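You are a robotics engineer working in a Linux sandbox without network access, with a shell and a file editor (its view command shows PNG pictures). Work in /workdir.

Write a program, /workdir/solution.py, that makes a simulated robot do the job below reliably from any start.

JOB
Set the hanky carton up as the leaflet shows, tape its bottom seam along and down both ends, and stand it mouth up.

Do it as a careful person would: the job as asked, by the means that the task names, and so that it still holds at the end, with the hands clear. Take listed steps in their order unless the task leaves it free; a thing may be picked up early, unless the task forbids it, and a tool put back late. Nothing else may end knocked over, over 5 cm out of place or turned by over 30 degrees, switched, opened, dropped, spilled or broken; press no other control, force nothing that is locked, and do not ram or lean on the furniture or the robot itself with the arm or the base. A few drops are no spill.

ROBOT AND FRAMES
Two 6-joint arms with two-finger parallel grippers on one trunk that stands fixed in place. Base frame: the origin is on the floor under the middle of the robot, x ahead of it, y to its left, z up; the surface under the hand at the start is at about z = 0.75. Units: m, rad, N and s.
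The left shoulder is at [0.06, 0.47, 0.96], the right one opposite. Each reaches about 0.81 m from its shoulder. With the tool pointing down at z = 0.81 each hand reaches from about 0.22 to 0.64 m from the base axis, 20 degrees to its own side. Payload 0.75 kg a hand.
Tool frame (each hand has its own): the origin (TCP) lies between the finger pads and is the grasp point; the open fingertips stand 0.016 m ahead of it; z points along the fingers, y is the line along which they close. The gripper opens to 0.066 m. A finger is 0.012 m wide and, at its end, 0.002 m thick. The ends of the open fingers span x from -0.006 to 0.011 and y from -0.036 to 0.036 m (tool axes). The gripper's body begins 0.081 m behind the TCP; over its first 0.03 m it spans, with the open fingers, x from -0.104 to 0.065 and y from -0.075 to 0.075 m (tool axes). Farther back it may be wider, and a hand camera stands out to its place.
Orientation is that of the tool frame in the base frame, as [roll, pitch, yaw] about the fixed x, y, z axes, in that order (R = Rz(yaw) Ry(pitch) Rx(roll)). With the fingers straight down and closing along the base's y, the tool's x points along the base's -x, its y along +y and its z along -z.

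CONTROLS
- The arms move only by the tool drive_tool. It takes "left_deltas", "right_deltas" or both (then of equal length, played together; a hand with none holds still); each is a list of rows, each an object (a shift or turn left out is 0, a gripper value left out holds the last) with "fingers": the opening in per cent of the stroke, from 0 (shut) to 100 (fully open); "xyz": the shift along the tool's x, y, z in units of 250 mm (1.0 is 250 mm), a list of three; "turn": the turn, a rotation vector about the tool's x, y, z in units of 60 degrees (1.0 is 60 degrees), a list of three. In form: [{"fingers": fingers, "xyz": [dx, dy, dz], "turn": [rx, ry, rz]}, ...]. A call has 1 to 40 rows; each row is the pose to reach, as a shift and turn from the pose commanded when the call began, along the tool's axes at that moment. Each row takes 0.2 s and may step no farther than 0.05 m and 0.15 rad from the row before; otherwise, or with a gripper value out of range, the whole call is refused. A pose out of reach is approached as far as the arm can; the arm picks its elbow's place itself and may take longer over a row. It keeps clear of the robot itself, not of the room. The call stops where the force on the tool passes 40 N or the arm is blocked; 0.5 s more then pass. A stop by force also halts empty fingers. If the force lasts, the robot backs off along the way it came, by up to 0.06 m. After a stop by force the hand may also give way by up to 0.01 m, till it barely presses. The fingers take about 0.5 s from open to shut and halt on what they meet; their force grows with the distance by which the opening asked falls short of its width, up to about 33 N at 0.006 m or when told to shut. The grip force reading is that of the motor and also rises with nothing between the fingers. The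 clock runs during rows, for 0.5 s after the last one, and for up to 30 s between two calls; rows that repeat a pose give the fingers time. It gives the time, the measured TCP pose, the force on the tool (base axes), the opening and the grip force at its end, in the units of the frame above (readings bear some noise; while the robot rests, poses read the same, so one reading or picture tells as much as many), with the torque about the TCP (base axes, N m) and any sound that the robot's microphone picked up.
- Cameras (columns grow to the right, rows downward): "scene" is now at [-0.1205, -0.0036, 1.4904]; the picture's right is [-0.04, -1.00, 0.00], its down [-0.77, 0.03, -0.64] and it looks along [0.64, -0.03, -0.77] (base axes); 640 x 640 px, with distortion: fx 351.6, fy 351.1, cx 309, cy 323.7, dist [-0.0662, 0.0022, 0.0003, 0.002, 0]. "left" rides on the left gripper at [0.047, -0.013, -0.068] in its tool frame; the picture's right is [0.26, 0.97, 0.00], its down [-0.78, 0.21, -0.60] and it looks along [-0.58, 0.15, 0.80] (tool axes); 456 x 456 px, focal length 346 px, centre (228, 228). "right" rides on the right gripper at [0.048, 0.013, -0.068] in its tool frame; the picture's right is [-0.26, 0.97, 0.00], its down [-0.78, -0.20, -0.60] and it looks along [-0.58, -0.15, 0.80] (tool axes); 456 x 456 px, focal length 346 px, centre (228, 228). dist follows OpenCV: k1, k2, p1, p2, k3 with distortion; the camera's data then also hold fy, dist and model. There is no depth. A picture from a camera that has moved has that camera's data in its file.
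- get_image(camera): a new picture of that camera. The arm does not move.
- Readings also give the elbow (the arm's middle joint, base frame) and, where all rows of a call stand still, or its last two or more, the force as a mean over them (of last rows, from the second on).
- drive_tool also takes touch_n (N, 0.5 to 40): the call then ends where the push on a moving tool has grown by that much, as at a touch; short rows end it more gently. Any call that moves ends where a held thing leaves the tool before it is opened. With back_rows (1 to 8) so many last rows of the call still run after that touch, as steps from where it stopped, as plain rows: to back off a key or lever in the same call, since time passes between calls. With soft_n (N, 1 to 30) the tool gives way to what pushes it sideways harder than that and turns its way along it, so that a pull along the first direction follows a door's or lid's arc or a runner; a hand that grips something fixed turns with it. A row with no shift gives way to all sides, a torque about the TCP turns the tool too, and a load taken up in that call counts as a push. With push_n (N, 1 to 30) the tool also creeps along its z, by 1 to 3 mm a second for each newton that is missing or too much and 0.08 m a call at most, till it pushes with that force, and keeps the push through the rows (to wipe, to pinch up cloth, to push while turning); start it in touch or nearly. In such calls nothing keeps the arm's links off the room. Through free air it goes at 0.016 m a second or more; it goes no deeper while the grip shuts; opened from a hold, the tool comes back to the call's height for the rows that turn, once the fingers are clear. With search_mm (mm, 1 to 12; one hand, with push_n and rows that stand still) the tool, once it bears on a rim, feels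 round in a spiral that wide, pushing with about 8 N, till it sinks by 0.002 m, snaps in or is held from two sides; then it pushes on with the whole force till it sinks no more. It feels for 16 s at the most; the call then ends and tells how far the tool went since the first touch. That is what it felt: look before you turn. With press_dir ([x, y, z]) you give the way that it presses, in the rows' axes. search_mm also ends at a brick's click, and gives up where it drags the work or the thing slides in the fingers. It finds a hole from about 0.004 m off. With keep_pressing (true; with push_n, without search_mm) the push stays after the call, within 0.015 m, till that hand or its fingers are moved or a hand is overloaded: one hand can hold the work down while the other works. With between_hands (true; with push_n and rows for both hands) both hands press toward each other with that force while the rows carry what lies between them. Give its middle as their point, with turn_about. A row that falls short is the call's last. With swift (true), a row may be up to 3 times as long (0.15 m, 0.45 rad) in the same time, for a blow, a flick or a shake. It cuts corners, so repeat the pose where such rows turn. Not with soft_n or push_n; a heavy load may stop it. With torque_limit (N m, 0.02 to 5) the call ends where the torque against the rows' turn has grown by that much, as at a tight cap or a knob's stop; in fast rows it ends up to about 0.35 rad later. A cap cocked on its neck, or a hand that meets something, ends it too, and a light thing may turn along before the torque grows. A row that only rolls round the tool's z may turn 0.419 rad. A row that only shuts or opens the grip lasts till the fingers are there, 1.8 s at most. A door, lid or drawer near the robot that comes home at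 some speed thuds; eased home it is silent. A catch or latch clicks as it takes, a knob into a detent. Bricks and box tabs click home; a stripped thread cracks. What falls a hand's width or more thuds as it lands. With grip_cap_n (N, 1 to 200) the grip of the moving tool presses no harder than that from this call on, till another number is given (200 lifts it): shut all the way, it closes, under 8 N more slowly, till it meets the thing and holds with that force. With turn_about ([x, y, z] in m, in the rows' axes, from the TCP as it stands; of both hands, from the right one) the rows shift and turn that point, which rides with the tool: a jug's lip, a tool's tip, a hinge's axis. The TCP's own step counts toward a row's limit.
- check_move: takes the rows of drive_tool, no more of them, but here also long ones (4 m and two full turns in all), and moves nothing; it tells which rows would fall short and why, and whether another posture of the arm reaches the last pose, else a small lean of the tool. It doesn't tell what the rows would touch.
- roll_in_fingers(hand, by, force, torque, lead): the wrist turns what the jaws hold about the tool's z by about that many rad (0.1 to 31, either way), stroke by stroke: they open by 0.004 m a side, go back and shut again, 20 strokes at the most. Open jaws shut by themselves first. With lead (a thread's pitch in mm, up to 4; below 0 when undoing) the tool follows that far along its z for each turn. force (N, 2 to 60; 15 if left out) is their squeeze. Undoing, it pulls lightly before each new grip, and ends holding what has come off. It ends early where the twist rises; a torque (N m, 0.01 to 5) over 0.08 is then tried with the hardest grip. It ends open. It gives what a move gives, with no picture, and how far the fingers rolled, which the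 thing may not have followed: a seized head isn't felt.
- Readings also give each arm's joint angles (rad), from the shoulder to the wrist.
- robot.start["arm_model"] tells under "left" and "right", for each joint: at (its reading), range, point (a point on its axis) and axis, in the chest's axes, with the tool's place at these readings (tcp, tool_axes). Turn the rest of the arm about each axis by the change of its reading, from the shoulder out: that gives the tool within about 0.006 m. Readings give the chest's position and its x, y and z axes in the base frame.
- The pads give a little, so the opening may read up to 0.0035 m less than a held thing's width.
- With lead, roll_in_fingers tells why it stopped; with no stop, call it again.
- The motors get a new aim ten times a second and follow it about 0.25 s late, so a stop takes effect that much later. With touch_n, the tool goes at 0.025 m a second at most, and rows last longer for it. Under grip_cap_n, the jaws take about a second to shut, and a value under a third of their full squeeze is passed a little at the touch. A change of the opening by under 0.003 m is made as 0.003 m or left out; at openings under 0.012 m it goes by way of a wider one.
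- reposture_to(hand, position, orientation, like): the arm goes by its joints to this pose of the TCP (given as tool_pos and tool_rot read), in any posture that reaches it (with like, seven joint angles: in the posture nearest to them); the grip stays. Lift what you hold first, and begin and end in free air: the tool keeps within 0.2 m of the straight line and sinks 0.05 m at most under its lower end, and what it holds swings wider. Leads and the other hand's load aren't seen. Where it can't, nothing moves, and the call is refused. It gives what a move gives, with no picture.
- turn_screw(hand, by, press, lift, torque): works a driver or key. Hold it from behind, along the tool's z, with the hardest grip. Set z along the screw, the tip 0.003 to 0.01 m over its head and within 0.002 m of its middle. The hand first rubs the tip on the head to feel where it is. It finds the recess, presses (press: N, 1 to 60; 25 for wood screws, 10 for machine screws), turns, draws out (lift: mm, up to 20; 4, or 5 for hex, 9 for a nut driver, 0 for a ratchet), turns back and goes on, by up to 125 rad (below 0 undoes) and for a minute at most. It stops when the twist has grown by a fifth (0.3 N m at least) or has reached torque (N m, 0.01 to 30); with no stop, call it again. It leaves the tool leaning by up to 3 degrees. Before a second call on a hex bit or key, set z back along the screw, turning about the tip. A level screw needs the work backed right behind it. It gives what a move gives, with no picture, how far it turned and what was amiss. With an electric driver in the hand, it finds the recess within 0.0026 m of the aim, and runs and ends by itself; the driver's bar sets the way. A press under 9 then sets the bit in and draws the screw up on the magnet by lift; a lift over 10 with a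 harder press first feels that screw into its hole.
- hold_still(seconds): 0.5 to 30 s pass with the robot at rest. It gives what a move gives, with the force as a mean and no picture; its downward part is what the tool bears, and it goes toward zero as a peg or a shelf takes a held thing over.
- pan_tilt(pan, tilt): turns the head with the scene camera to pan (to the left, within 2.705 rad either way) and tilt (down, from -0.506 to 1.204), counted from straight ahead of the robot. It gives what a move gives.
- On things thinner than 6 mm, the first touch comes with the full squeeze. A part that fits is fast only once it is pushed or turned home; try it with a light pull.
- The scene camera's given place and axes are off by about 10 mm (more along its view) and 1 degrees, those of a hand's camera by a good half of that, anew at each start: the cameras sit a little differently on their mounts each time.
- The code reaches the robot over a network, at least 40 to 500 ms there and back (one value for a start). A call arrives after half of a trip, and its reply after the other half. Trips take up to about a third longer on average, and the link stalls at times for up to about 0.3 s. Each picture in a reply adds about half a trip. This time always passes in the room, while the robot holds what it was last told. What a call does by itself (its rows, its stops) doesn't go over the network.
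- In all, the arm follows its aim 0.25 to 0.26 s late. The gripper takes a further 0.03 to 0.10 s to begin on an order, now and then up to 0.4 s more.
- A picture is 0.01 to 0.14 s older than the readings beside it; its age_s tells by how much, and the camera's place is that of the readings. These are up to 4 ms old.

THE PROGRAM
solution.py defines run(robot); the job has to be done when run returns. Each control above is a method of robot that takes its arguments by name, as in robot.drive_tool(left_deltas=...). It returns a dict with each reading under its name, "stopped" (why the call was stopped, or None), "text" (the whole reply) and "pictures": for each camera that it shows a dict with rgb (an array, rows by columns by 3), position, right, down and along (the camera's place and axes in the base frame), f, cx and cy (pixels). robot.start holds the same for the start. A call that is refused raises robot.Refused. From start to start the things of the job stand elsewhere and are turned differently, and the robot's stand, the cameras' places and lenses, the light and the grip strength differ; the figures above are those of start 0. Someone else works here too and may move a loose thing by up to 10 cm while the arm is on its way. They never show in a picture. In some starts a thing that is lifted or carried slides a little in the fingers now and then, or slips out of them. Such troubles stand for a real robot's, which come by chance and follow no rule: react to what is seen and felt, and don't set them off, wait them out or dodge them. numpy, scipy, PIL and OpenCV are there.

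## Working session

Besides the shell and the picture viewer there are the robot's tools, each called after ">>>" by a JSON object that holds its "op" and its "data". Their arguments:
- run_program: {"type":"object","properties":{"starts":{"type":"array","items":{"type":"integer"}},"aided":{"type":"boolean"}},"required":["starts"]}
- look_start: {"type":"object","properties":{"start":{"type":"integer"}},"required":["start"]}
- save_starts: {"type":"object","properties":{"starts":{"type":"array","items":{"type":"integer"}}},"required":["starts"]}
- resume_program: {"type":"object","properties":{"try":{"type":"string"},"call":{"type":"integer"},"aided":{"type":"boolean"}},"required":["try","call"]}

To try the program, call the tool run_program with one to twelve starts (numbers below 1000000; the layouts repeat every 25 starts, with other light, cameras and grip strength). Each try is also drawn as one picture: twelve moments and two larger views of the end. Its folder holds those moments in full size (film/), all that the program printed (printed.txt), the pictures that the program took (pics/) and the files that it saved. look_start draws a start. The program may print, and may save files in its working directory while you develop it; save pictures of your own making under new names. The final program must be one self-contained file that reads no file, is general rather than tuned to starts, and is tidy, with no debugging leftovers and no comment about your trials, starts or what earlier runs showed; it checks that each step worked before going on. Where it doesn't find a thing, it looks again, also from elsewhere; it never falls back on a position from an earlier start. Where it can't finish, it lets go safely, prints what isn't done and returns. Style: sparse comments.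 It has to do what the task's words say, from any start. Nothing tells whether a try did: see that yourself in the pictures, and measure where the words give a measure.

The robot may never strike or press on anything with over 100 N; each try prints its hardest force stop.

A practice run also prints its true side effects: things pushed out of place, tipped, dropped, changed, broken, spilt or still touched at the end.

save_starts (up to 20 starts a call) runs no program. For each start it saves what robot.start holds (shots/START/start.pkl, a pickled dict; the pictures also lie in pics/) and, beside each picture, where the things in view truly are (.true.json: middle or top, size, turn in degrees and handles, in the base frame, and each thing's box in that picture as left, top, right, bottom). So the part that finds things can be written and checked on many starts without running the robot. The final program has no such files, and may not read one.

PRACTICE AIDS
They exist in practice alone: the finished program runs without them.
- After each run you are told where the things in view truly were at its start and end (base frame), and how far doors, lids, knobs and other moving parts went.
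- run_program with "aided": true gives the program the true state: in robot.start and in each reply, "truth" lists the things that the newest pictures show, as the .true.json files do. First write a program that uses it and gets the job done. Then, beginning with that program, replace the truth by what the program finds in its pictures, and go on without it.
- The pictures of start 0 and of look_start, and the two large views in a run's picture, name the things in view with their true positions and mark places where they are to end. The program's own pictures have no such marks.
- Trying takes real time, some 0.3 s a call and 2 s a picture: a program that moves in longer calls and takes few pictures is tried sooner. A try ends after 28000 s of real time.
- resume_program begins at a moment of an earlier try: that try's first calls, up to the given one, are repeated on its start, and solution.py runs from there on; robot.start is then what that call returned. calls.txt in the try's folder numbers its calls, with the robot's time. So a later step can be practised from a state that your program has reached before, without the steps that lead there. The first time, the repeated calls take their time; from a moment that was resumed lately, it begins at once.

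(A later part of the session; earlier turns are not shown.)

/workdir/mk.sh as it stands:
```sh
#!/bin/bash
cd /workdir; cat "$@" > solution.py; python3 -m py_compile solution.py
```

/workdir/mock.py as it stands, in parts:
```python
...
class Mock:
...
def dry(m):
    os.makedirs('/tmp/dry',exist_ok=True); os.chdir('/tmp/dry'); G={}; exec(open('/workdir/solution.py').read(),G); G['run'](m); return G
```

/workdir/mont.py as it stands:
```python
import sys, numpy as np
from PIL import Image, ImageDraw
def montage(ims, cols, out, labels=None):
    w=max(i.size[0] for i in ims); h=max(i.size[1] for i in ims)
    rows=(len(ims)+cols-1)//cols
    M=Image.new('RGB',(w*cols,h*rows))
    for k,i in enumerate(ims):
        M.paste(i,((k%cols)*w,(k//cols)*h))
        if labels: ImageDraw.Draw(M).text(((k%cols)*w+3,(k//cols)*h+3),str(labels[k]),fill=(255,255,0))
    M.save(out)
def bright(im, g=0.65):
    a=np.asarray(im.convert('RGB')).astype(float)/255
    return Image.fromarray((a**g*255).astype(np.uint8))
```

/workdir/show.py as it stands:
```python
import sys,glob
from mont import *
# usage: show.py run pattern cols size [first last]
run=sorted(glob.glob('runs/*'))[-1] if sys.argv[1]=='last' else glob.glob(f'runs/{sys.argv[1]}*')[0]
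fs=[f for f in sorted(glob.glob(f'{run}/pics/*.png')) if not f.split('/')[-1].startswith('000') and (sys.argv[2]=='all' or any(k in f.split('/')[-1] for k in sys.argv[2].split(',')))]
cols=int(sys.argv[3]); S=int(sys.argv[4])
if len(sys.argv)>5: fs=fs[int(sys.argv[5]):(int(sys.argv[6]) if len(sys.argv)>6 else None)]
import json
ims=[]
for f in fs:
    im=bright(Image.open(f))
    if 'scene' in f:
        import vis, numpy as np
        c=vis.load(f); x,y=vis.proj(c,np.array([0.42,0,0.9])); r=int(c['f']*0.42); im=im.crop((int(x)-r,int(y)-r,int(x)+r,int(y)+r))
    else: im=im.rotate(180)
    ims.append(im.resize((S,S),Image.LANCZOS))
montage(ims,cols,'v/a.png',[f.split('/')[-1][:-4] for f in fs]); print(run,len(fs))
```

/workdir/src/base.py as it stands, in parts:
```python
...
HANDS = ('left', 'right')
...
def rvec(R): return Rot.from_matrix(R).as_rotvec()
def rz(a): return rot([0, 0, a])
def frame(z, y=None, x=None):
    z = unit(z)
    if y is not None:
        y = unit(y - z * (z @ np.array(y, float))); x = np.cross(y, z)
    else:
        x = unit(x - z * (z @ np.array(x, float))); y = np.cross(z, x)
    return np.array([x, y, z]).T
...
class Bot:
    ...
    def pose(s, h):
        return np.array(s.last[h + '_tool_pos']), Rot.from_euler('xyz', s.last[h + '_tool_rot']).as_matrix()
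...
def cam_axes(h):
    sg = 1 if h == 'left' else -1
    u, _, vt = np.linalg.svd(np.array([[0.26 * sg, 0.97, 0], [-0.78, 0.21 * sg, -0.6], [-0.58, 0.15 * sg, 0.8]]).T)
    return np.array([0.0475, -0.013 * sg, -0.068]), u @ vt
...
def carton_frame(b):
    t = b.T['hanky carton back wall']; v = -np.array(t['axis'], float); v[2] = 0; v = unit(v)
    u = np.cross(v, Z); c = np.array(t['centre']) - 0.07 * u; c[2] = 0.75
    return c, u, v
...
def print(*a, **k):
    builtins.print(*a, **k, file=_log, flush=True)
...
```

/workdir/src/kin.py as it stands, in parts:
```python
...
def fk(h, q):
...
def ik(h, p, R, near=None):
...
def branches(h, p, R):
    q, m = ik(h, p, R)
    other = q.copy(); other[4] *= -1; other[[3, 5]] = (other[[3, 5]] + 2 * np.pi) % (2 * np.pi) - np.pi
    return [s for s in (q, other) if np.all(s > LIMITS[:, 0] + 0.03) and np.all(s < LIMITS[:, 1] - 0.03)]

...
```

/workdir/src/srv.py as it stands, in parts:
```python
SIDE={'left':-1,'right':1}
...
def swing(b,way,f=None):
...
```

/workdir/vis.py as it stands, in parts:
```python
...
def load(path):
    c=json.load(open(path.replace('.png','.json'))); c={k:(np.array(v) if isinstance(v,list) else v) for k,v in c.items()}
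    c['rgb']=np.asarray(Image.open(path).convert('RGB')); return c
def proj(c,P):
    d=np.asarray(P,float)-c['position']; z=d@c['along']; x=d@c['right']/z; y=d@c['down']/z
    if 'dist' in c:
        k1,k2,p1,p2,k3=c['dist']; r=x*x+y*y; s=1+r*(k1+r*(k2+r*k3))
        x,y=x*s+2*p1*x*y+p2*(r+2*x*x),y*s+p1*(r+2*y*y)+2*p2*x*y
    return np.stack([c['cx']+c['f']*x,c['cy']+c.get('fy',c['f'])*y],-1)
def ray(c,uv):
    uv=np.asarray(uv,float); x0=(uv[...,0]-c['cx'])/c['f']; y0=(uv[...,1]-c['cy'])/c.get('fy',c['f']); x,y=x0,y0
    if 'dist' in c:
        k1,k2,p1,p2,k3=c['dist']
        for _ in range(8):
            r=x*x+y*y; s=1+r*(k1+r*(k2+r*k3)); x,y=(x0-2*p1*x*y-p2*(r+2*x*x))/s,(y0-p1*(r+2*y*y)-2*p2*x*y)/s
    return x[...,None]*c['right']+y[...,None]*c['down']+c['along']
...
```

```bash
cd /workdir && cat runs/017_start6/log.txt | cut -c1-220 && python3 show.py last all 4 380 2
```

```text
[46.7] swing l p=[304  84 896] q=[ 1.22  0.53  2.38  0.52 -1.37 -1.7 ] r p=[ 429 -212  952] q=[ 0.44  0.19  1.76  0.47  0.96 -1.2 ]
[47.8] l p=[313  77 898] e=[1 4 4] F=[-1  3  2] w=50
[49.8] l p=[356  33 894] e=[-1 -1  0] F=[-1  2  2] w=50
     A bB=2 lW=85.2 [0.457, -0.001, 0.756] -96.0 1 [0.458, -0.012, 0.899]
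[52.3] l p=[357  31 933] e=[ -1  -3 -11] F=[ 2 -4 -4] w=2
     A bB=2 lW=85.2 [0.459, 0.0, 0.799] -96.0 1 [0.459, -0.013, 0.941]
[56.0] swing l p=[ 484   42 1032] q=[ 0.66  0.57  0.95  0.42  1.17 -0.8 ]
[57.7] l p=[ 494   46 1028] e=[ 8  5 18] F=[ 1  4 21] w=2
     A bB=7 bT=8 lW=85.2 [0.355, 0.037, 0.888] -78.0 89 [0.498, 0.05, 0.887]
[59.5] l p=[ 502   54 1001] e=[16 13 21] F=[ 0  7 20] w=6
     A bB=52 lB=-11 bT=18 rT=6 lW=102.6 [0.406, -0.013, 0.904] -73.0 103 [0.527, 0.058, 0.876]
     A bB=31 bT=11 lW=92.2 [0.356, -0.01, 0.906] -78.0 106 [0.49, 0.024, 0.866]
[61.9] l p=[ 478   73 1044] e=[ -2  -2 -15] F=[ 0  0 -2] w=40
     A bB=18 bT=5 lW=84.9 [0.343, 0.028, 0.875] -84.0 90 [0.486, 0.03, 0.875]
[66.0] l p=[399 165 987] e=[-1 -1  1] F=[0 1 2] w=60 r p=[ 430 -108  988] e=[1 0 1] F=[0 0 1] w=60
     A bB=18 bT=5 lW=84.9 [0.343, 0.028, 0.875] -84.0 90 [0.486, 0.03, 0.875]
[67.1] l p=[402 154 985] e=[ 0  7 -5] F=[-3  4  0] w=60 r p=[428 -94 986] e=[ 1 -4 -4] F=[-3 -5  1] w=60
     A bB=18 lB=4 bT=5 lW=84.9 [0.35, 0.02, 0.875] -77.0 90 [0.492, 0.04, 0.875]
[67.9] l p=[402 134 987] e=[-2  0 -1] F=[-4  2  1] w=60 r p=[424 -75 987] e=[-1  0 -1] F=[-3 -1  0] w=60
     A bB=18 rB=-6 bT=4 lW=61.5 [0.395, 0.009, 0.875] -46.0 90 [0.532, 0.048, 0.875]
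[68.8] l p=[405 118 984] e=[ 0 -1  0] F=[-2  2  0] w=60 r p=[424 -60 985] e=[1 1 1] F=[-3 -2  0] w=60
     A bB=18 lB=3 rB=-7 bT=4 lW=57.8 [0.408, 0.003, 0.875] -43.0 90 [0.546, 0.041, 0.875]
[69.6] l p=[406 107 977] e=[0 0 1] F=[-4  2 -1] w=60 r p=[422 -49 976] e=[ 0  0 -1] F=[-2 -3  0] w=60
     A bB=18 lB=2 rB=-7 bT=4 lW=56.3 [0.423, -0.004, 0.875] -41.0 90 [0.56, 0.035, 0.875]
[70.4] l p=[407  98 965] e=[-1  0 -1] F=[-4  2  1] w=60 r p=[421 -39 966] e=[-1  0  0] F=[-3 -5  0] w=60
     A bB=17 lB=2 rB=-6 bT=4 lW=57.9 [0.44, -0.011, 0.875] -41.0 90 [0.576, 0.032, 0.875]
[71.5] l p=[409  90 954] e=[ 1 -1  0] F=[-3  1  0] w=60 r p=[421 -30 954] e=[0 2 0] F=[-3 -3  1] w=60
     A bB=17 fB=2 rB=-5 bT=5 lW=64.4 [0.461, -0.02, 0.876] -41.0 90 [0.591, 0.038, 0.875]
[72.3] l p=[411  88 943] e=[3 0 3] F=[-4  4  2] w=60 r p=[422 -30 940] e=[1 0 0] F=[-3 -3 -1] w=60
     A bB=17 fB=2 rB=-4 bT=5 lW=67.0 [0.47, -0.022, 0.875] -40.0 90 [0.597, 0.043, 0.875]
[73.8] l p=[404 134 988] e=[ 0 -1 -5] F=[ 4 -3 -1] w=60 r p=[428 -77 993] e=[ 3 -1 -1] F=[4 3 0] w=60
     A bB=17 rB=-4 bT=5 lW=67.1 [0.47, -0.023, 0.875] -40.0 90 [0.597, 0.043, 0.875]
runs/017_start6 8
```

View /workdir/v/a.png

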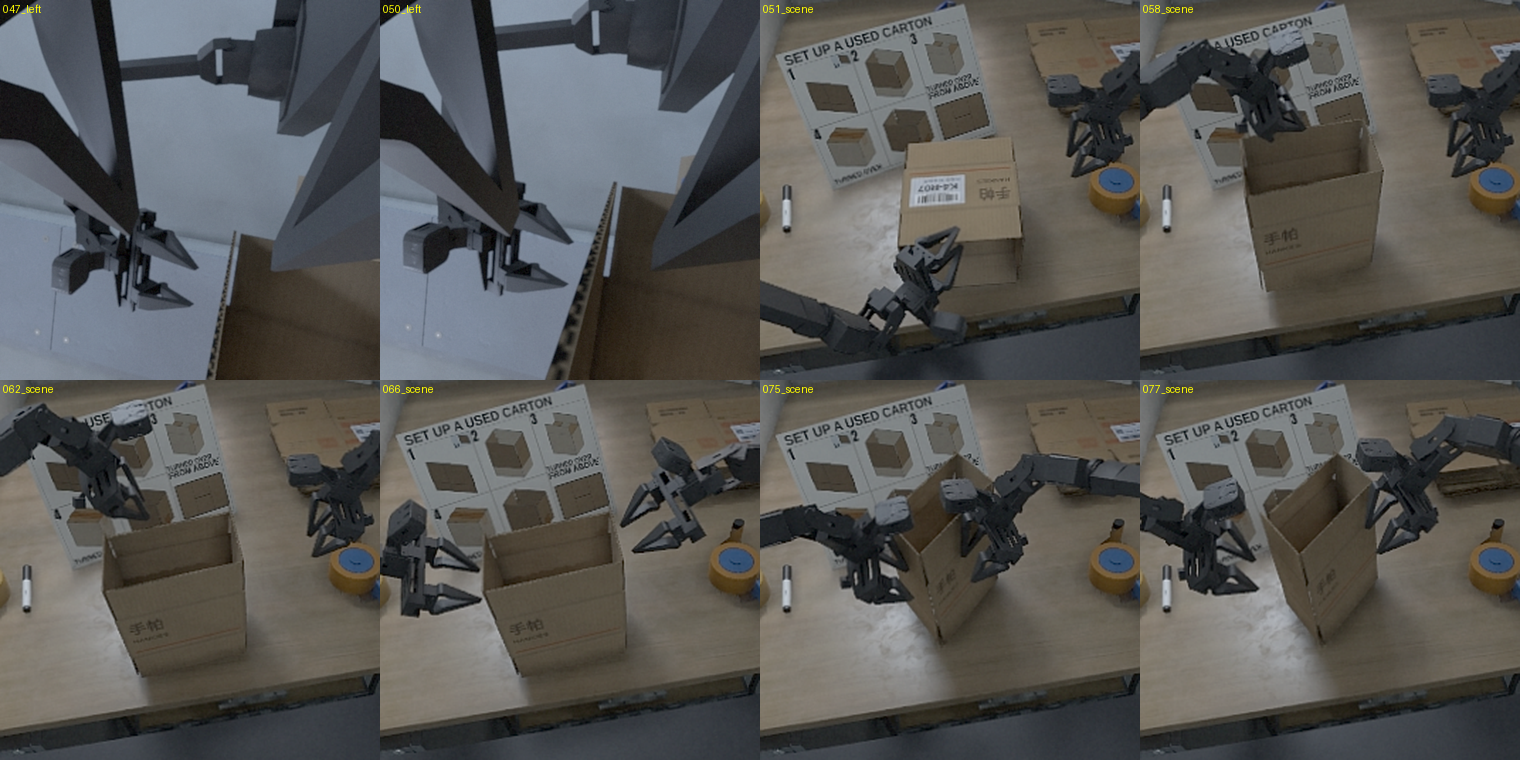

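```bash
cd /workdir && cat > ov.py <<'EOF'
import sys,pickle,glob,json,numpy as np,cv2
from vis import *
from mont import *
from scipy.spatial.transform import Rotation as Rot
def boxlines(C,yaw,th):
    u=Rot.from_euler('z',yaw,degrees=True).apply([1,0,0]); w=Rot.from_euler('z',yaw+th,degrees=True).apply([1,0,0]); L=[]
    for z in (-0.125,0.125):
        c=[np.array(C)+a*0.105*u+b*0.07*w+[0,0,z] for a,b in ((-1,-1),(1,-1),(1,1),(-1,1))]
        L+=[(c[i],c[(i+1)%4]) for i in range(4)]
    return L
def draw(f,lines,pts,centre,r,S=760):
    c=load(f); x,y=proj(c,centre); k=S/(2*r)
    M=np.array([[k,0,-(x-r)*k+0.5*k-0.5],[0,k,-(y-r)*k+0.5*k-0.5]]); im=cv2.warpAffine(np.asarray(bright(Image.fromarray(c['rgb']))),M,(S,S),flags=cv2.INTER_CUBIC)
    T=lambda P:tuple(((proj(c,P)-[x-r,y-r])*k).round().astype(int))
    for a,b in lines: cv2.line(im,T(a),T(b),(0,255,0),1)
    for p in pts: cv2.circle(im,T(p),4,(255,0,255),1)
    return Image.fromarray(im)
def tips(p,R,w): return [p+R@[0.002,s*(w/2+0.001),0.016] for s in (-1,1)]
EOF
cat > t.py <<'EOF'
from ov import *
rec=pickle.load(open('runs/017_start6/rec.pkl','rb'))
def near(h,p): 
    r=min((r for r in rec if r[0]==h),key=lambda r:np.linalg.norm(r[4]-np.array(p)/1000)); return r[4],r[5]
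a=draw('runs/017_start6/pics/066_scene.png',boxlines([0.4145,0.029,0.875],-84,84.9),tips(*near('left',[399,165,987]),0.06)+tips(*near('right',[430,-108,988]),0.06),[0.42,0.03,0.93],110)
b=draw('runs/017_start6/pics/058_scene.png',boxlines([0.4265,0.0435,0.887],-78,85.2),tips(*near('left',[494,46,1028]),0.003),[0.42,0.03,0.93],110)
montage([a,b],2,'v/a.png',['a','b'])
EOF
python3 t.py
```

```text
(no output)
```

View /workdir/v/a.png

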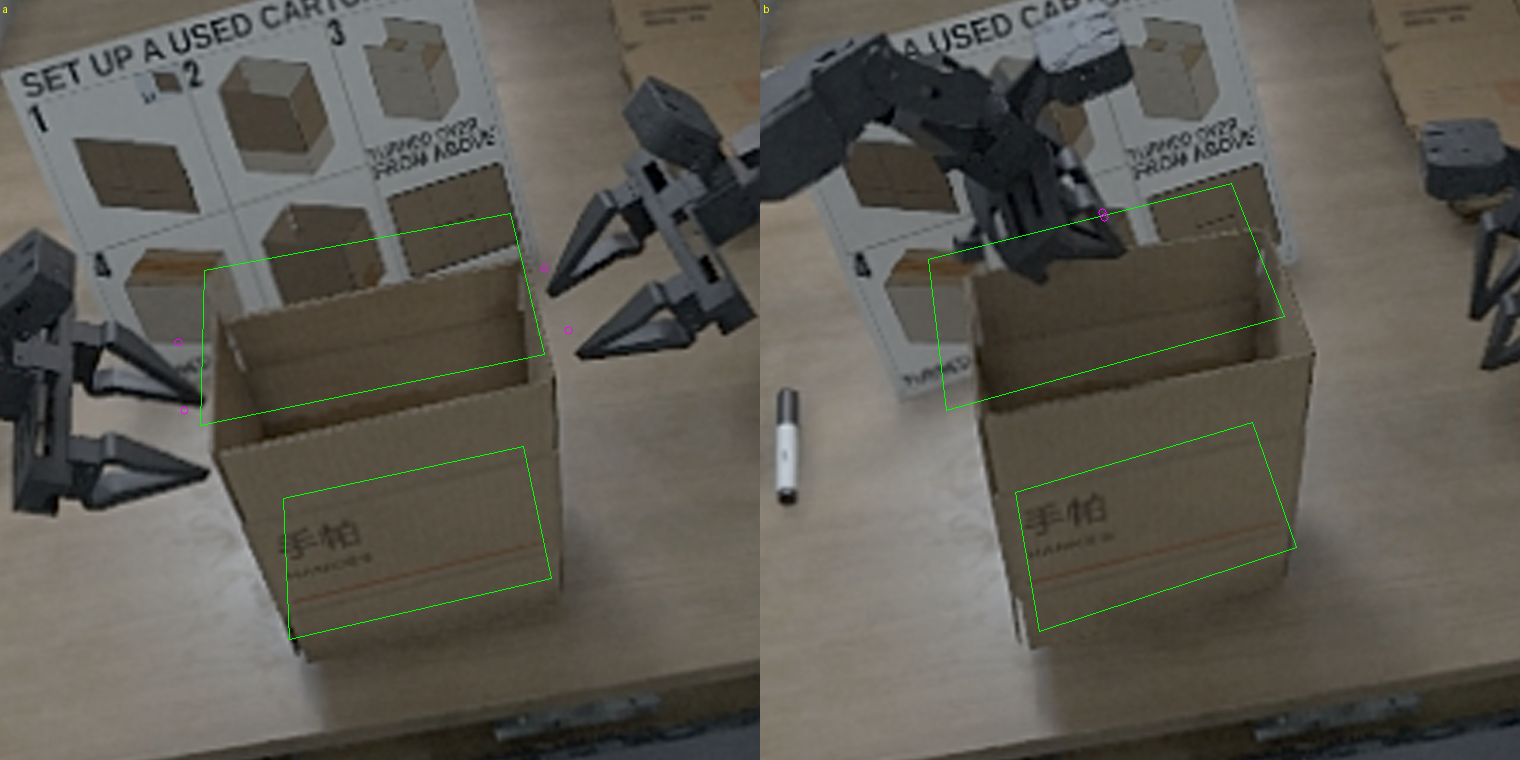

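```bash
cd /workdir && cat > src/e13.py <<'EOF'
def run(robot):
    b=Bot(robot); b.verbose=False; rng=np.random.default_rng(1); data=[]
    L=np.array(b.T['carton leaflet']['centre']) if 'carton leaflet' in b.T else np.array([0.75,0.1,0.88])
    c,u,v=carton_frame(b)
    def sample(h):
        o,C=cam_axes(h)
        while True:
            p=np.array([rng.uniform(0.27,min(0.5,L[0]-0.25)),-SIDE[h]*rng.uniform(0.13,0.36),rng.uniform(0.9,1.1)])
            k=rng.random(); t=(L+rng.normal(size=3)*0.03) if k<0.4 else (c+0.05*u if k<0.7 else (L+c)/2)
            R=frame(t-p,y=np.array([0,1.,0]))@rz(rng.uniform(-2.5,2.5))@C.T
            q,m=ik(h,p,R)
            s=branches(h,p,R)
            if m>0.03 and s and abs(q[4])>0.25 and min(abs(x[3]) for x in s)<1.9 and (p-0.2*R[:,2])[2]>0.92 and abs((p-0.2*R[:,2])[1])>0.15 and (p-0.2*R[:,2])[0]>0.15: return [p],R
    for k in range(26):
        swing(b,{h:sample(h) for h in HANDS},0.066)
        for h in HANDS:
            pic=b.pic(h); data.append((h,b.last[h+'_joint angles'],b.pose(h),pic))
        if k%5==0: data.append(('scene',None,{h:(b.pose(h),b.last[h+'_joint angles']) for h in HANDS},b.pic('scene')))
    pickle.dump((data,b.T,robot.start['arm_model'] if 'arm_model' in robot.start else None),open('cal.pkl','wb'))
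EOF
./mk.sh src/base.py src/kin.py src/srv.py src/e13.py; cat > t.py <<'EOF'
from mock import *
st=pickle.load(open('shots/6/start.pkl','rb')); tr=json.load(open(glob.glob('/workdir/shots/6/pics/*scene*.true.json')[0]))
dry(Mock({h:np.delete(st[h+'_joint angles'],2) for h in ('left','right')},tr if isinstance(tr,list) else tr['things']))
EOF
python3 t.py
```

```text
(no output)
```

>>> {"op": "run_program", "data": {"starts": [6,3,11], "aided": true}}

```text
start 6: the program ran to its end; ended at 152 s after 84 calls; force stops 0; side effects: none; picture: runs/018_start6/film.png
truly, at the start (base frame, m): hanky carton middle [0.466, 0.077, 0.751], turned -97.0 degrees; hanky carton left bottom flap middle [0.384, 0.123, 0.757], turned to 0.0 degrees (shut 90.0, open 0.0); hanky carton back bottom flap middle [0.359, -0.05, 0.76], turned to 0.0 degrees (shut 90.0, open 0.0); hanky carton front bottom flap middle [0.377, 0.089, 0.751], turned to 0.0 degrees (shut 90.0, open 0.0); hanky carton left wall middle [0.471, 0.112, 0.757], turned to 2.0 degrees (shut 90.0, open 0.0); hanky carton back wall middle [0.449, -0.062, 0.76], turned to 178.0 degrees (shut 90.0, open 0.0); hanky carton left top flap middle [0.557, 0.101, 0.757], turned to 0.0 degrees (shut 90.0, open 0.0); hanky carton back top flap middle [0.538, -0.073, 0.76], turned to 0.0 degrees (shut 90.0, open 0.0); blue tape gun middle [0.466, -0.352, 0.779], turned 8.0 degrees; marker pen middle [0.605, 0.375, 0.759], turned 7.0 degrees; new tape roll middle [0.605, 0.465, 0.774], turned -90.0 degrees
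truly, at the end (base frame, m): hanky carton left bottom flap middle [0.384, 0.123, 0.757], turned to 0.0 degrees (shut 90.0, open 0.0); hanky carton front bottom flap middle [0.377, 0.089, 0.751], turned to 0.0 degrees (shut 90.0, open 0.0); hanky carton left wall middle [0.471, 0.112, 0.757], turned to 2.0 degrees (shut 90.0, open 0.0); blue tape gun middle [0.466, -0.352, 0.779], turned 8.0 degrees; hanky carton right wall middle [0.444, -0.097, 0.754], turned to 2.0 degrees (shut 90.0, open 0.0); hanky carton back bottom flap middle [0.359, -0.05, 0.76], turned to 0.0 degrees (shut 90.0, open 0.0); hanky carton right bottom flap middle [0.358, -0.085, 0.754], turned to -0.0 degrees (shut 90.0, open 0.0); hanky carton back wall middle [0.449, -0.062, 0.76], turned to 178.0 degrees (shut 90.0, open 0.0); hanky carton right top flap middle [0.53, -0.107, 0.754], turned to -0.0 degrees (shut 90.0, open 0.0); hanky carton left top flap middle [0.557, 0.101, 0.757], turned to 0.0 degrees (shut 90.0, open 0.0); hanky carton back top flap middle [0.538, -0.073, 0.76], turned to 0.0 degrees (shut 90.0, open 0.0); hanky carton front top flap middle [0.556, 0.066, 0.751], turned to 0.0 degrees (shut 90.0, open 0.0); marker pen middle [0.605, 0.375, 0.759], turned 7.0 degrees
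truly, parts that move: hanky carton left bottom flap turns from 90 (shut) to 0 (open) degrees: 0 at the start, 0 to 0 on the way, 0 at the end; hanky carton back bottom flap turns from 90 (shut) to 0 (open) degrees: 0 at the start, 0 to 0 on the way, 0 at the end; hanky carton front bottom flap turns from 90 (shut) to 0 (open) degrees: 0 at the start, 0 to 0 on the way, 0 at the end; hanky carton left wall turns from 90 (shut) to 0 (open) degrees: 2 at the start, 2 to 2 on the way, 2 at the end; hanky carton back wall turns from 90 (shut) to 0 (open) degrees: 178 at the start, 178 to 178 on the way, 178 at the end; hanky carton left top flap turns from 90 (shut) to 0 (open) degrees: 0 at the start, 0 to 0 on the way, 0 at the end; hanky carton back top flap turns from 90 (shut) to 0 (open) degrees: 0 at the start, 0 to 0 on the way, 0 at the end; flat cup carton first short base flap turns from 90 (shut) to 0 (open) degrees: 0.1 at the start, 0.1 to 0.1 on the way, 0.1 at the end

start 3: the program ran to its end; ended at 166 s after 85 calls; force stops 0; side effects: none; picture: runs/018_start3/film.png
truly, at the start (base frame, m): hanky carton middle [0.405, -0.131, 0.751], turned -63.0 degrees; hanky carton left wall middle [0.389, -0.099, 0.757], turned to 2.0 degrees (shut 90.0, open 0.0); hanky carton left top flap middle [0.467, -0.06, 0.757], turned to 0.0 degrees (shut 90.0, open 0.0); hanky carton left bottom flap middle [0.311, -0.138, 0.757], turned to 0.0 degrees (shut 90.0, open 0.0); hanky carton front top flap middle [0.486, -0.09, 0.751], turned to 0.0 degrees (shut 90.0, open 0.0); hanky carton front bottom flap middle [0.324, -0.171, 0.751], turned to 0.0 degrees (shut 90.0, open 0.0); blue tape gun middle [0.476, -0.474, 0.779], turned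 -22.0 degrees; hanky carton back bottom flap middle [0.387, -0.296, 0.76], turned to 0.0 degrees (shut 90.0, open 0.0); hanky carton back wall middle [0.468, -0.256, 0.76], turned to 178.0 degrees (shut 90.0, open 0.0); hanky carton back top flap middle [0.548, -0.215, 0.76], turned to 0.0 degrees (shut 90.0, open 0.0); carton leaflet middle [0.715, -0.043, 0.883], turned -73.0 degrees; marker pen middle [0.605, 0.275, 0.759], turned 7.0 degrees
truly, at the end (base frame, m): hanky carton middle [0.405, -0.131, 0.751], turned -63.0 degrees; hanky carton left bottom flap middle [0.311, -0.138, 0.757], turned to 0.0 degrees (shut 90.0, open 0.0); hanky carton front bottom flap middle [0.324, -0.171, 0.751], turned to 0.0 degrees (shut 90.0, open 0.0); hanky carton left wall middle [0.389, -0.099, 0.757], turned to 2.0 degrees (shut 90.0, open 0.0); hanky carton left top flap middle [0.467, -0.06, 0.757], turned to 0.0 degrees (shut 90.0, open 0.0); hanky carton back bottom flap middle [0.387, -0.296, 0.76], turned to 0.0 degrees (shut 90.0, open 0.0); hanky carton front top flap middle [0.486, -0.09, 0.751], turned to 0.0 degrees (shut 90.0, open 0.0); hanky carton back wall middle [0.468, -0.256, 0.76], turned to 178.0 degrees (shut 90.0, open 0.0); new tape roll middle [0.605, 0.365, 0.774], turned -90.0 degrees; hanky carton back top flap middle [0.548, -0.215, 0.76], turned to 0.0 degrees (shut 90.0, open 0.0); marker pen middle [0.605, 0.275, 0.759], turned 7.0 degrees; carton leaflet middle [0.715, -0.043, 0.883], turned -73.0 degrees
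truly, parts that move: hanky carton left wall turns from 90 (shut) to 0 (open) degrees: 2 at the start, 2 to 2 on the way, 2 at the end; hanky carton left top flap turns from 90 (shut) to 0 (open) degrees: 0 at the start, 0 to 0 on the way, 0 at the end; hanky carton left bottom flap turns from 90 (shut) to 0 (open) degrees: 0 at the start, 0 to 0 on the way, 0 at the end; hanky carton front top flap turns from 90 (shut) to 0 (open) degrees: 0 at the start, 0 to 0 on the way, 0 at the end; hanky carton front bottom flap turns from 90 (shut) to 0 (open) degrees: 0 at the start, 0 to 0 on the way, 0 at the end; hanky carton back bottom flap turns from 90 (shut) to 0 (open) degrees: 0 at the start, 0 to 0 on the way, 0 at the end; hanky carton back wall turns from 90 (shut) to 0 (open) degrees: 178 at the start, 178 to 178 on the way, 178 at the end; hanky carton back top flap turns from 90 (shut) to 0 (open) degrees: 0 at the start, 0 to 0 on the way, 0 at the end

start 11: the program crashed; ended at 122 s after 66 calls; force stops 0; side effects: none; picture: runs/018_start11/film.png
truly, at the start (base frame, m): hanky carton back bottom flap middle [0.388, -0.139, 0.76], turned to 0.0 degrees (shut 90.0, open 0.0); hanky carton back wall middle [0.477, -0.123, 0.76], turned to 178.0 degrees (shut 90.0, open 0.0); blue tape gun middle [0.413, -0.292, 0.779], turned -13.0 degrees; hanky carton front bottom flap middle [0.363, -0.002, 0.751], turned to 0.0 degrees (shut 90.0, open 0.0); hanky carton left bottom flap middle [0.359, 0.034, 0.757], turned to 0.0 degrees (shut 90.0, open 0.0); hanky carton left wall middle [0.445, 0.049, 0.757], turned to 2.0 degrees (shut 90.0, open 0.0); hanky carton back top flap middle [0.566, -0.106, 0.76], turned to 0.0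 degrees (shut 90.0, open 0.0); hanky carton front top flap middle [0.54, 0.031, 0.751], turned to 0.0 degrees (shut 90.0, open 0.0); hanky carton left top flap middle [0.531, 0.065, 0.757], turned to 0.0 degrees (shut 90.0, open 0.0)
truly, at the end (base frame, m): hanky carton middle [0.451, 0.015, 0.751], turned -79.0 degrees; blue tape gun middle [0.413, -0.292, 0.779], turned -13.0 degrees; hanky carton back bottom flap middle [0.388, -0.139, 0.76], turned to 0.0 degrees (shut 90.0, open 0.0); hanky carton back wall middle [0.477, -0.123, 0.76], turned to 178.0 degrees (shut 90.0, open 0.0); hanky carton back top flap middle [0.566, -0.106, 0.76], turned to 0.0 degrees (shut 90.0, open 0.0); marker pen middle [0.555, 0.325, 0.759], turned 7.0 degrees; new tape roll middle [0.555, 0.415, 0.774], turned -90.0 degrees; hanky carton front bottom flap middle [0.363, -0.002, 0.751], turned to 0.0 degrees (shut 90.0, open 0.0); hanky carton left wall middle [0.445, 0.049, 0.757], turned to 2.0 degrees (shut 90.0, open 0.0); hanky carton left top flap middle [0.531, 0.065, 0.757], turned to 0.0 degrees (shut 90.0, open 0.0); hanky carton left bottom flap middle [0.359, 0.034, 0.757], turned to 0.0 degrees (shut 90.0, open 0.0); hanky carton front top flap middle [0.54, 0.031, 0.751], turned to 0.0 degrees (shut 90.0, open 0.0); flat cup carton first short base flap middle [0.764, -0.421, 0.786], turned to 0.1 degrees (shut 90.0, open 0.0); flat sock carton first short base flap middle [0.768, -0.408, 0.78], turned to 0.0 degrees (shut 90.0, open 0.0); used tissue carton first short base flap middle [0.792, -0.407, 0.818], turned to -8.8 degrees (shut 90.0, open 0.0); flat biscuit carton first short base flap middle [0.78, -0.42, 0.792], turned to 0.1 degrees (shut 90.0,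 open 0.0)
truly, parts that move: hanky carton back bottom flap turns from 90 (shut) to 0 (open) degrees: 0 at the start, 0 to 0 on the way, 0 at the end; hanky carton back wall turns from 90 (shut) to 0 (open) degrees: 178 at the start, 178 to 178 on the way, 178 at the end; hanky carton front bottom flap turns from 90 (shut) to 0 (open) degrees: 0 at the start, 0 to 0 on the way, 0 at the end; hanky carton left bottom flap turns from 90 (shut) to 0 (open) degrees: 0 at the start, 0 to 0 on the way, 0 at the end; hanky carton left wall turns from 90 (shut) to 0 (open) degrees: 2 at the start, 2 to 2 on the way, 2 at the end; hanky carton back top flap turns from 90 (shut) to 0 (open) degrees: 0 at the start, 0 to 0 on the way, 0 at the end; hanky carton front top flap turns from 90 (shut) to 0 (open) degrees: 0 at the start, 0 to 0 on the way, 0 at the end; hanky carton left top flap turns from 90 (shut) to 0 (open) degrees: 0 at the start, 0 to 0 on the way, 0 at the end
Traceback (most recent call last):
  File "solution.py", line 203, in run
    swing(b,{h:sample(h) for h in HANDS},0.066)
    ~~~~~^^^^^^^^^^^^^^^^^^^^^^^^^^^^^^^^^^^^^^
  File "solution.py", line 185, in swing
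    b.play(P)
    ~~~~~~^^^
  File "solution.py", line 68, in play
    r = s.drive({h: p[i:i + 40] for h, p in paths.items()}, **kw)
  File "solution.py", line 43, in drive
    r = s.r.drive_tool(**args, **kw); s.last = r; s.note(r); s.n += 1
Refused: row 1 steps farther than a row can; nothing moved
```

```bash
cd /workdir && ls runs | tail -3; grep -c . runs/018*/log.txt; grep '!!' runs/01[89]*/log.txt runs/020*/log.txt | head -5; python3 show.py 018 left,right 8 190 0 32
```

```text
018_start11
018_start3
018_start6
runs/018_start11/log.txt:23
runs/018_start3/log.txt:31
runs/018_start6/log.txt:27
runs/018_start11/log.txt:   !! ["left hand out of reach, approached as far as the arm can: row 16 (row 16: the arm can't ta"]
runs/018_start11/log.txt:   !! ['right hand out of reach, approached as far as the arm can: row 23 (row 23: joint 5 at its ']
runs/018_start11/log.txt:   !! ["right hand out of reach, approached as far as the arm can: row 13 (row 13: the arm can't t"]
runs/018_start3/log.txt:   !! ["left hand out of reach, approached as far as the arm can: row 12 (row 12: the arm can't ta"]
runs/018_start3/log.txt:   !! ['right hand out of reach, approached as far as the arm can: row 15 (row 15: joint 6 at its ']
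runs/018_start3 32grep: runs/020*/log.txt: No such file or directory
```

View /workdir/v/a.png

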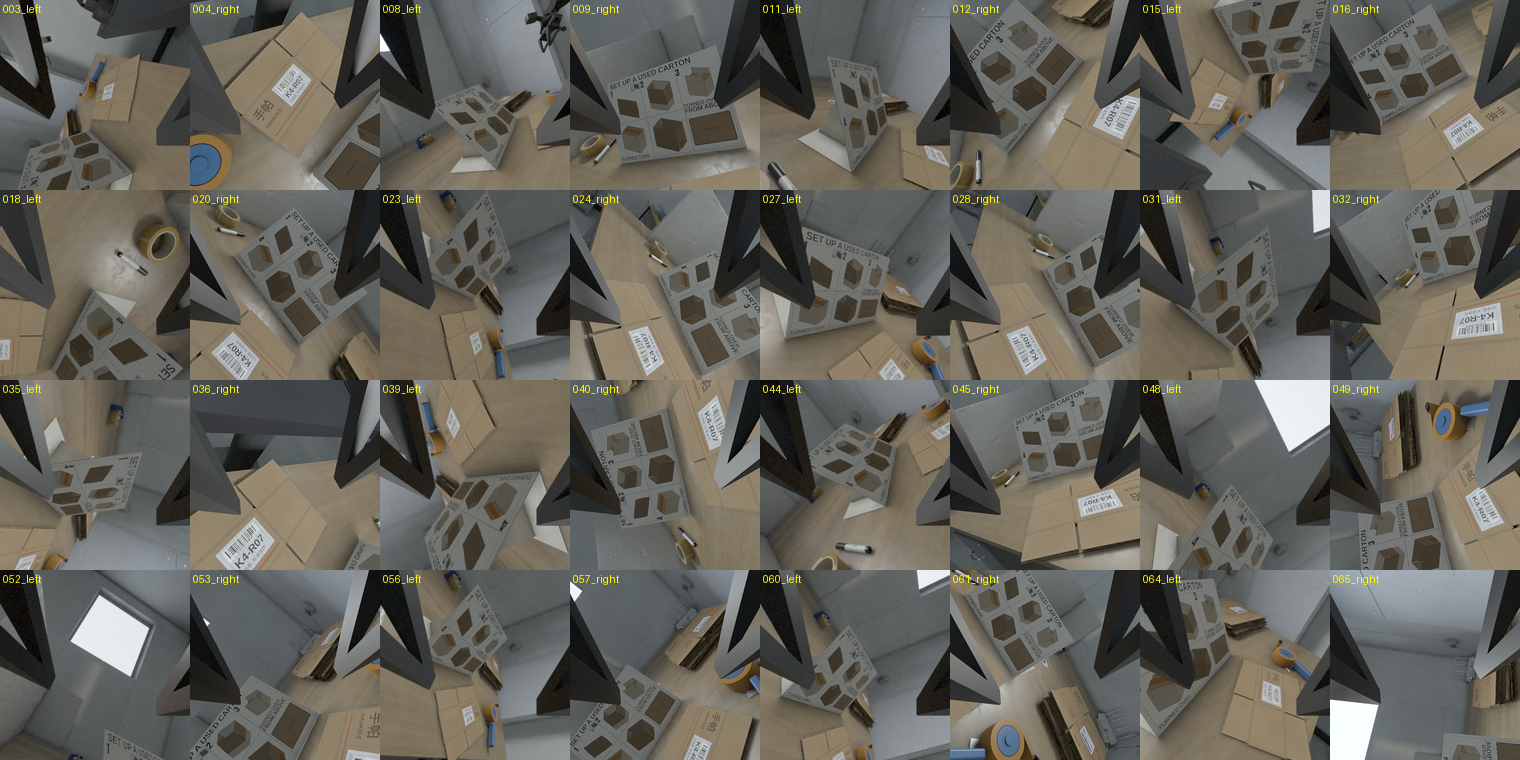

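```bash
cd /workdir && cat > ba.py <<'EOF'
import sys,pickle,numpy as np,cv2,itertools,time
from scipy.spatial.transform import Rotation as Rot
from scipy.optimize import least_squares
import scipy.sparse as sp, scipy.sparse.linalg as sl
from vis import ray
np.set_printoptions(precision=4,suppress=True,linewidth=170)
run=sys.argv[1]
data,T,model=pickle.load(open(f'runs/{run}/cal.pkl','rb'))
sc=[d for d in data if d[0]=='scene']; data=[d for d in data if d[0]!='scene']+sc[:1]
cams=[{k:(np.array(v) if isinstance(v,list) else v) for k,v in d[3].items()} for d in data]
sift=cv2.SIFT_create(contrastThreshold=0.015); F=[]
for d,c in zip(data,cams):
    g=cv2.cvtColor(c['rgb'],cv2.COLOR_RGB2GRAY); g=cv2.GaussianBlur(g,(0,0),0.6); g=np.clip(g*(200/np.percentile(g,98)),0,255).astype(np.uint8)
    m=None
    if d[0]!='scene':
        mx=np.percentile([e[3]['rgb'].max(2) for e in data if e[0]==d[0]],75,axis=0); m=cv2.erode((mx>0.62*np.median(mx)).astype(np.uint8),np.ones((15,15)))
    k,de=sift.detectAndCompute(g,m); uv=np.array([p.pt for p in k])+0.25
    de=np.sqrt(de/de.sum(1,keepdims=True)); r=ray(c,uv); R=np.array([c['right'],c['down'],c['along']]).T; x=r@R
    F.append((x[:,:2]/x[:,2:],de.astype(np.float32),r/np.linalg.norm(r,axis=1,keepdims=True)))
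par={}
def find(a):
    while par.setdefault(a,a)!=a: a=par[a]
    return a
bf=cv2.BFMatcher()
for i,j in itertools.combinations(range(len(F)),2):
    ms=[(a.queryIdx,a.trainIdx) for a,b in bf.knnMatch(F[i][1],F[j][1],2) if a.distance<0.72*b.distance]
    if len(ms)<14: continue
    ms=np.array(ms); a=F[i][0][ms[:,0]]; b=F[j][0][ms[:,1]]
    E,ok=cv2.findEssentialMat(a,b,np.eye(3),cv2.RANSAC,0.999,1.0/346)
    if ok is None or ok.sum()<14: continue
    for p,q in ms[ok.ravel()>0]: par[find((i,p))]=find((j,q))
tr={}
for a in list(par): tr.setdefault(find(a),[]).append(a)
pos=np.array([c['position'] for c in cams]); Rs=np.array([Rot.from_matrix(np.array([c['right'],c['down'],c['along']]).T).as_matrix() for c in cams])
X=[];obs=[]
for t in tr.values():
    ids=[a[0] for a in t]; t=[a for a in t if ids.count(a[0])==1]
    if len(t)<3: continue
    A=np.zeros((3,3));B=np.zeros(3)
    for i,p in t: r=F[i][2][p]; M=np.eye(3)-np.outer(r,r); A+=M; B+=M@pos[i]
    if np.linalg.eigvalsh(A)[0]<0.02: continue
    x=np.linalg.solve(A,B)
    if all((x-pos[i])@F[i][2][p]>0.08 and (x-pos[i])@F[i][2][p]/np.linalg.norm(x-pos[i])>0.96 for i,p in t): obs+=[(i,len(X),*F[i][0][p]) for i,p in t]; X.append(x)
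X=np.array(X); obs=np.array(obs); ci=obs[:,0].astype(int); pi=obs[:,1].astype(int); uv=obs[:,2:]
print(len(X),len(obs)); P=pos.copy(); Q=Rs.copy(); n=len(P)
for it in range(45):
    d=X[pi]-P[ci]; y=np.einsum('nij,ni->nj',Q[ci],d); e=(y[:,:2]/y[:,2:]-uv)*346; s=max(0.7,20*0.8**it); w=1/np.sqrt(1+(e**2).sum(1)/s**2)
    D=np.zeros((len(y),2,3)); D[:,0,0]=D[:,1,1]=1/y[:,2]; D[:,:,2]=-y[:,:2]/y[:,2:]**2; D=346*w[:,None,None]*np.einsum('nab,nib->nai',D,Q[ci])
    Jr=np.cross(D,d[:,None,:]); J=np.concatenate([-D,Jr,D],2)
    cols=np.concatenate([6*ci[:,None]+np.arange(6),6*n+3*pi[:,None]+np.arange(3)],1)
    J=sp.csr_matrix((J.ravel(),(np.repeat(np.arange(2*len(y)),9),np.repeat(cols,2,0).ravel())),shape=(2*len(y),6*n+3*len(X)))
    pw=np.r_[np.tile([30,30,30,5,5,5],n),np.zeros(3*len(X))]**2.; pe=np.r_[np.c_[P-pos,Rot.from_matrix(Q@Rs.transpose(0,2,1)).as_rotvec()].ravel(),np.zeros(3*len(X))]
    dx=sl.spsolve((J.T@J+sp.diags(pw+100)).tocsc(),-J.T@(e*w[:,None]).ravel()-pw*pe)
    c=dx[:6*n].reshape(n,6); P+=c[:,:3]; Q=Rot.from_rotvec(c[:,3:]).as_matrix()@Q; X+=dx[6*n:].reshape(-1,3)
r=np.linalg.norm(e,axis=1); print('median px',np.median(r)); cnt=np.bincount(ci[r<1.2],minlength=n)
pickle.dump(dict(P=P,Q=Q,pos=pos,Rs=Rs,cnt=cnt,X=X,data=[d[:3] for d in data],ci=ci,pi=pi,uv=uv,r=r,T=T,model=model),open(f'v/ba_{run}.pkl','wb')); print(cnt)
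EOF
time python3 ba.py 018_start6; python3 ba.py 018_start3
```

```text
1675 13931
median px 0.3266118019560945
[243  99 172 435 204 266 142 184 159 338 265 359 179 268 172 214 162 243 200 242 190 346 253 144 178 316 234 271 176 195 265 222 251 262 149 264 171 368 188 238 108 284
 133 248  44 398 110 195 197 490 154 260 131]
1919 15238
median px 0.3006453313492473
[193 271 176 261 147 335 273 399  91 449 253 298 224 307 152 289 164 200 179 321 222 356 132 352  51 231 269 287 225 210 120  30 163 439 203 339 176 343 195 276 241 508
 170 333 136 430 257 247 199 397 184 222 112]
real	1m35.542s
user	1m50.844s
sys	0m2.841s
```

```bash
cd /workdir && cat > fitm.py <<'EOF'
import sys,pickle,numpy as np
from scipy.spatial.transform import Rotation as Rot
from scipy.optimize import least_squares
np.set_printoptions(precision=2,suppress=True,linewidth=170)
exec(open('src/kin.py').read())
rot=lambda v:Rot.from_rotvec(v).as_matrix(); rvec=lambda R:Rot.from_matrix(R).as_rotvec()
def grav(h,q):
    p,R,J,o=fk(h,q); L=[(1,0.79,o[1]+0.7*(o[2]-o[1])),(2,0.32,(o[2]+o[3])/2),(3,0.41,(o[3]+o[4])/2),(4,0.115,o[4]+0.045*R[:,2]),(5,0.65,o[5]+R@[-0.01,0,-0.01])]
    return np.array([sum(J[3:,j]@np.cross(c-o[j],[0,0,-9.81*m]) for k,m,c in L if k>=j) for j in range(6)])
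def fit(run,mode,show=True):
    B=pickle.load(open(f'v/ba_{run}.pkl','rb')); D=[]
    for i,d in enumerate(B['data'][:-1]):
        if B['cnt'][i]<80: continue
        h=d[0]; q=np.delete(d[1],2); p,R=d[2]; p0,R0=fk(h,q)[:2]
        D.append((h,q,grav(h,q),R0.T@(B['pos'][i]-p0),R0.T@B['Rs'][i],B['P'][i],B['Q'][i],np.linalg.norm(p-p0)))
    def res(x,full=False):
        W=rot(x[:3]); out=[]; tcp=[]
        for h,q,t,o,C,P,Q,_ in D:
            a=x[7:19] if h=='left' else x[19:31]; c=x[31:37]*(mode>0); bl=x[37:43]*(mode>1)
            p,R=fk(h,q+a[:6]+c*t+bl*np.tanh(t/0.1))[:2]
            out.append(np.r_[1000*((W@(P-[0.45,0,0.9]))*(1+x[6])+[0.45,0,0.9]+x[3:6]-p-R@(o+a[6:9])),300*rvec(W@Q@(R@rot(a[9:12])@C).T)])
            p0,R0=fk(h,q)[:2]; tcp.append(np.r_[1000*(p-p0),np.degrees(rvec(R@R0.T))])
        if full: return np.array(out),np.array(tcp)
        return np.r_[np.ravel(out),x[7:]*np.r_[np.tile([10]*6+[100]*6,2),[10]*12]]
    x=least_squares(res,np.zeros(43),loss='soft_l1',f_scale=2).x; r,t=res(x,True)
    print(run,'mode',mode,'rms',np.sqrt((r**2).mean(0)),'fk err',max(d[-1] for d in D).round(4))
    if show:
        for a in (x[7:19],x[19:31]): print('  off deg',np.degrees(a[:6]),'mount mm',a[6:9]*1000,np.degrees(a[9:]))
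        print('  comp deg/Nm',np.degrees(x[31:37]),'backlash',np.degrees(x[37:43]),'scale',x[6].round(4)); print('  tcp err mean',t.mean(0),'sd',t.std(0),'|p|',np.percentile(np.linalg.norm(t[:,:3],axis=1),[10,50,90]))
    return D,r,x
if __name__=='__main__':
  for run in sys.argv[1:]:
    for m in (0,1,2): fit(run,m)
EOF
python3 fitm.py 018_start6 018_start3
```

```text
018_start6 mode 0 rms [0.55 0.62 0.58 0.61 0.49 0.58] fk err 0.0012
  off deg [ 2.13  0.27 -0.11 -5.47 -1.98  0.9 ] mount mm [ 2.23  3.41 -7.98] [-0.55 -0.03  0.  ]
  off deg [-0.21  0.16 -0.37 -0.7   1.06 -2.35] mount mm [-1.95  3.26 -7.7 ] [ 0.89  0.64 -0.  ]
  comp deg/Nm [0. 0. 0. 0. 0. 0.] backlash [0. 0. 0. 0. 0. 0.] scale 0.005
  tcp err mean [-2.48 -4.36 -2.11  0.98 -1.55 -0.98] sd [7.27 7.44 8.35 3.   1.6  2.78] |p| [ 2.75  6.13 25.59]
018_start6 mode 1 rms [0.55 0.6  0.57 0.5  0.47 0.59] fk err 0.0012
  off deg [ 2.16  0.22 -0.02 -5.41 -1.98  0.93] mount mm [ 2.23  3.47 -7.98] [-0.52 -0.01 -0.01]
  off deg [-0.17  0.13 -0.31 -0.65  1.06 -2.31] mount mm [-1.94  3.2  -7.61] [ 0.87  0.65 -0.01]
  comp deg/Nm [-0.    0.01 -0.01  0.26  0.2   0.92] backlash [0. 0. 0. 0. 0. 0.] scale 0.0048
  tcp err mean [-2.81 -4.24 -2.59  0.98 -1.43 -0.97] sd [7.23 7.44 8.32 3.03 1.59 2.77] |p| [ 2.84  5.7  26.07]
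018_start6 mode 2 rms [0.55 0.6  0.57 0.5  0.47 0.59] fk err 0.0012
  off deg [ 2.16  0.1   0.08 -5.41 -1.98  0.93] mount mm [ 2.23  3.47 -7.98] [-0.52 -0.   -0.01]
  off deg [-0.17  0.01 -0.2  -0.64  1.06 -2.31] mount mm [-1.93  3.19 -7.61] [ 0.87  0.65 -0.01]
  comp deg/Nm [-0.    0.01 -0.01  0.25  0.24 -0.8 ] backlash [ 0.    0.11 -0.12  0.01 -0.02  0.19] scale 0.0048
  tcp err mean [-2.8  -4.24 -2.59  0.98 -1.43 -0.97] sd [7.23 7.44 8.32 3.03 1.59 2.77] |p| [ 2.84  5.69 26.05]
018_start3 mode 0 rms [0.67 0.45 0.57 0.83 0.57 0.34] fk err 0.0012
  off deg [-1.18  0.01  0.04  4.35 -1.54 -2.21] mount mm [-6.07  6.12 -0.27] [-0.4   0.57  0.  ]
  off deg [ 0.6  -0.09 -0.04 -1.51 -0.93 -1.19] mount mm [-1.21  2.4   1.62] [-0.31 -0.13 -0.01]
  comp deg/Nm [0. 0. 0. 0. 0. 0.] backlash [0. 0. 0. 0. 0. 0.] scale 0.0026
  tcp err mean [ 5.34  2.63  3.18 -1.72 -1.32  2.31] sd [6.81 5.18 4.14 1.2  1.25 1.51] |p| [ 2.89  7.87 20.03]
018_start3 mode 1 rms [0.69 0.44 0.51 0.78 0.56 0.32] fk err 0.0012
  off deg [-1.2  -0.02  0.11  4.35 -1.54 -2.27] mount mm [-6.07  6.08 -0.34] [-0.42  0.57  0.01]
  off deg [ 0.58 -0.11  0.   -1.53 -0.9  -1.22] mount mm [-1.13  2.45  1.38] [-0.28 -0.14 -0.02]
  comp deg/Nm [-0.    0.   -0.02 -0.13 -0.21  0.38] backlash [0. 0. 0. 0. 0. 0.] scale 0.003
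  tcp err mean [ 5.42  2.63  3.44 -1.74 -1.37  2.31] sd [6.73 5.21 4.16 1.22 1.24 1.52] |p| [ 3.05  7.91 20.28]
018_start3 mode 2 rms [0.7  0.44 0.5  0.77 0.53 0.31] fk err 0.0012
  off deg [-1.2   0.01  0.06  4.34 -1.54 -2.26] mount mm [-6.04  6.11 -0.35] [-0.43  0.58  0.01]
  off deg [ 0.57 -0.08 -0.05 -1.53 -0.9  -1.23] mount mm [-1.11  2.47  1.34] [-0.28 -0.13 -0.01]
  comp deg/Nm [-0.    0.   -0.01 -0.38 -0.1   0.89] backlash [-0.   -0.04  0.02  0.08 -0.04 -0.06] scale 0.0031
  tcp err mean [ 5.45  2.6   3.54 -1.75 -1.38  2.32] sd [6.74 5.2  4.19 1.22 1.24 1.52] |p| [ 3.06  7.97 20.38]
```

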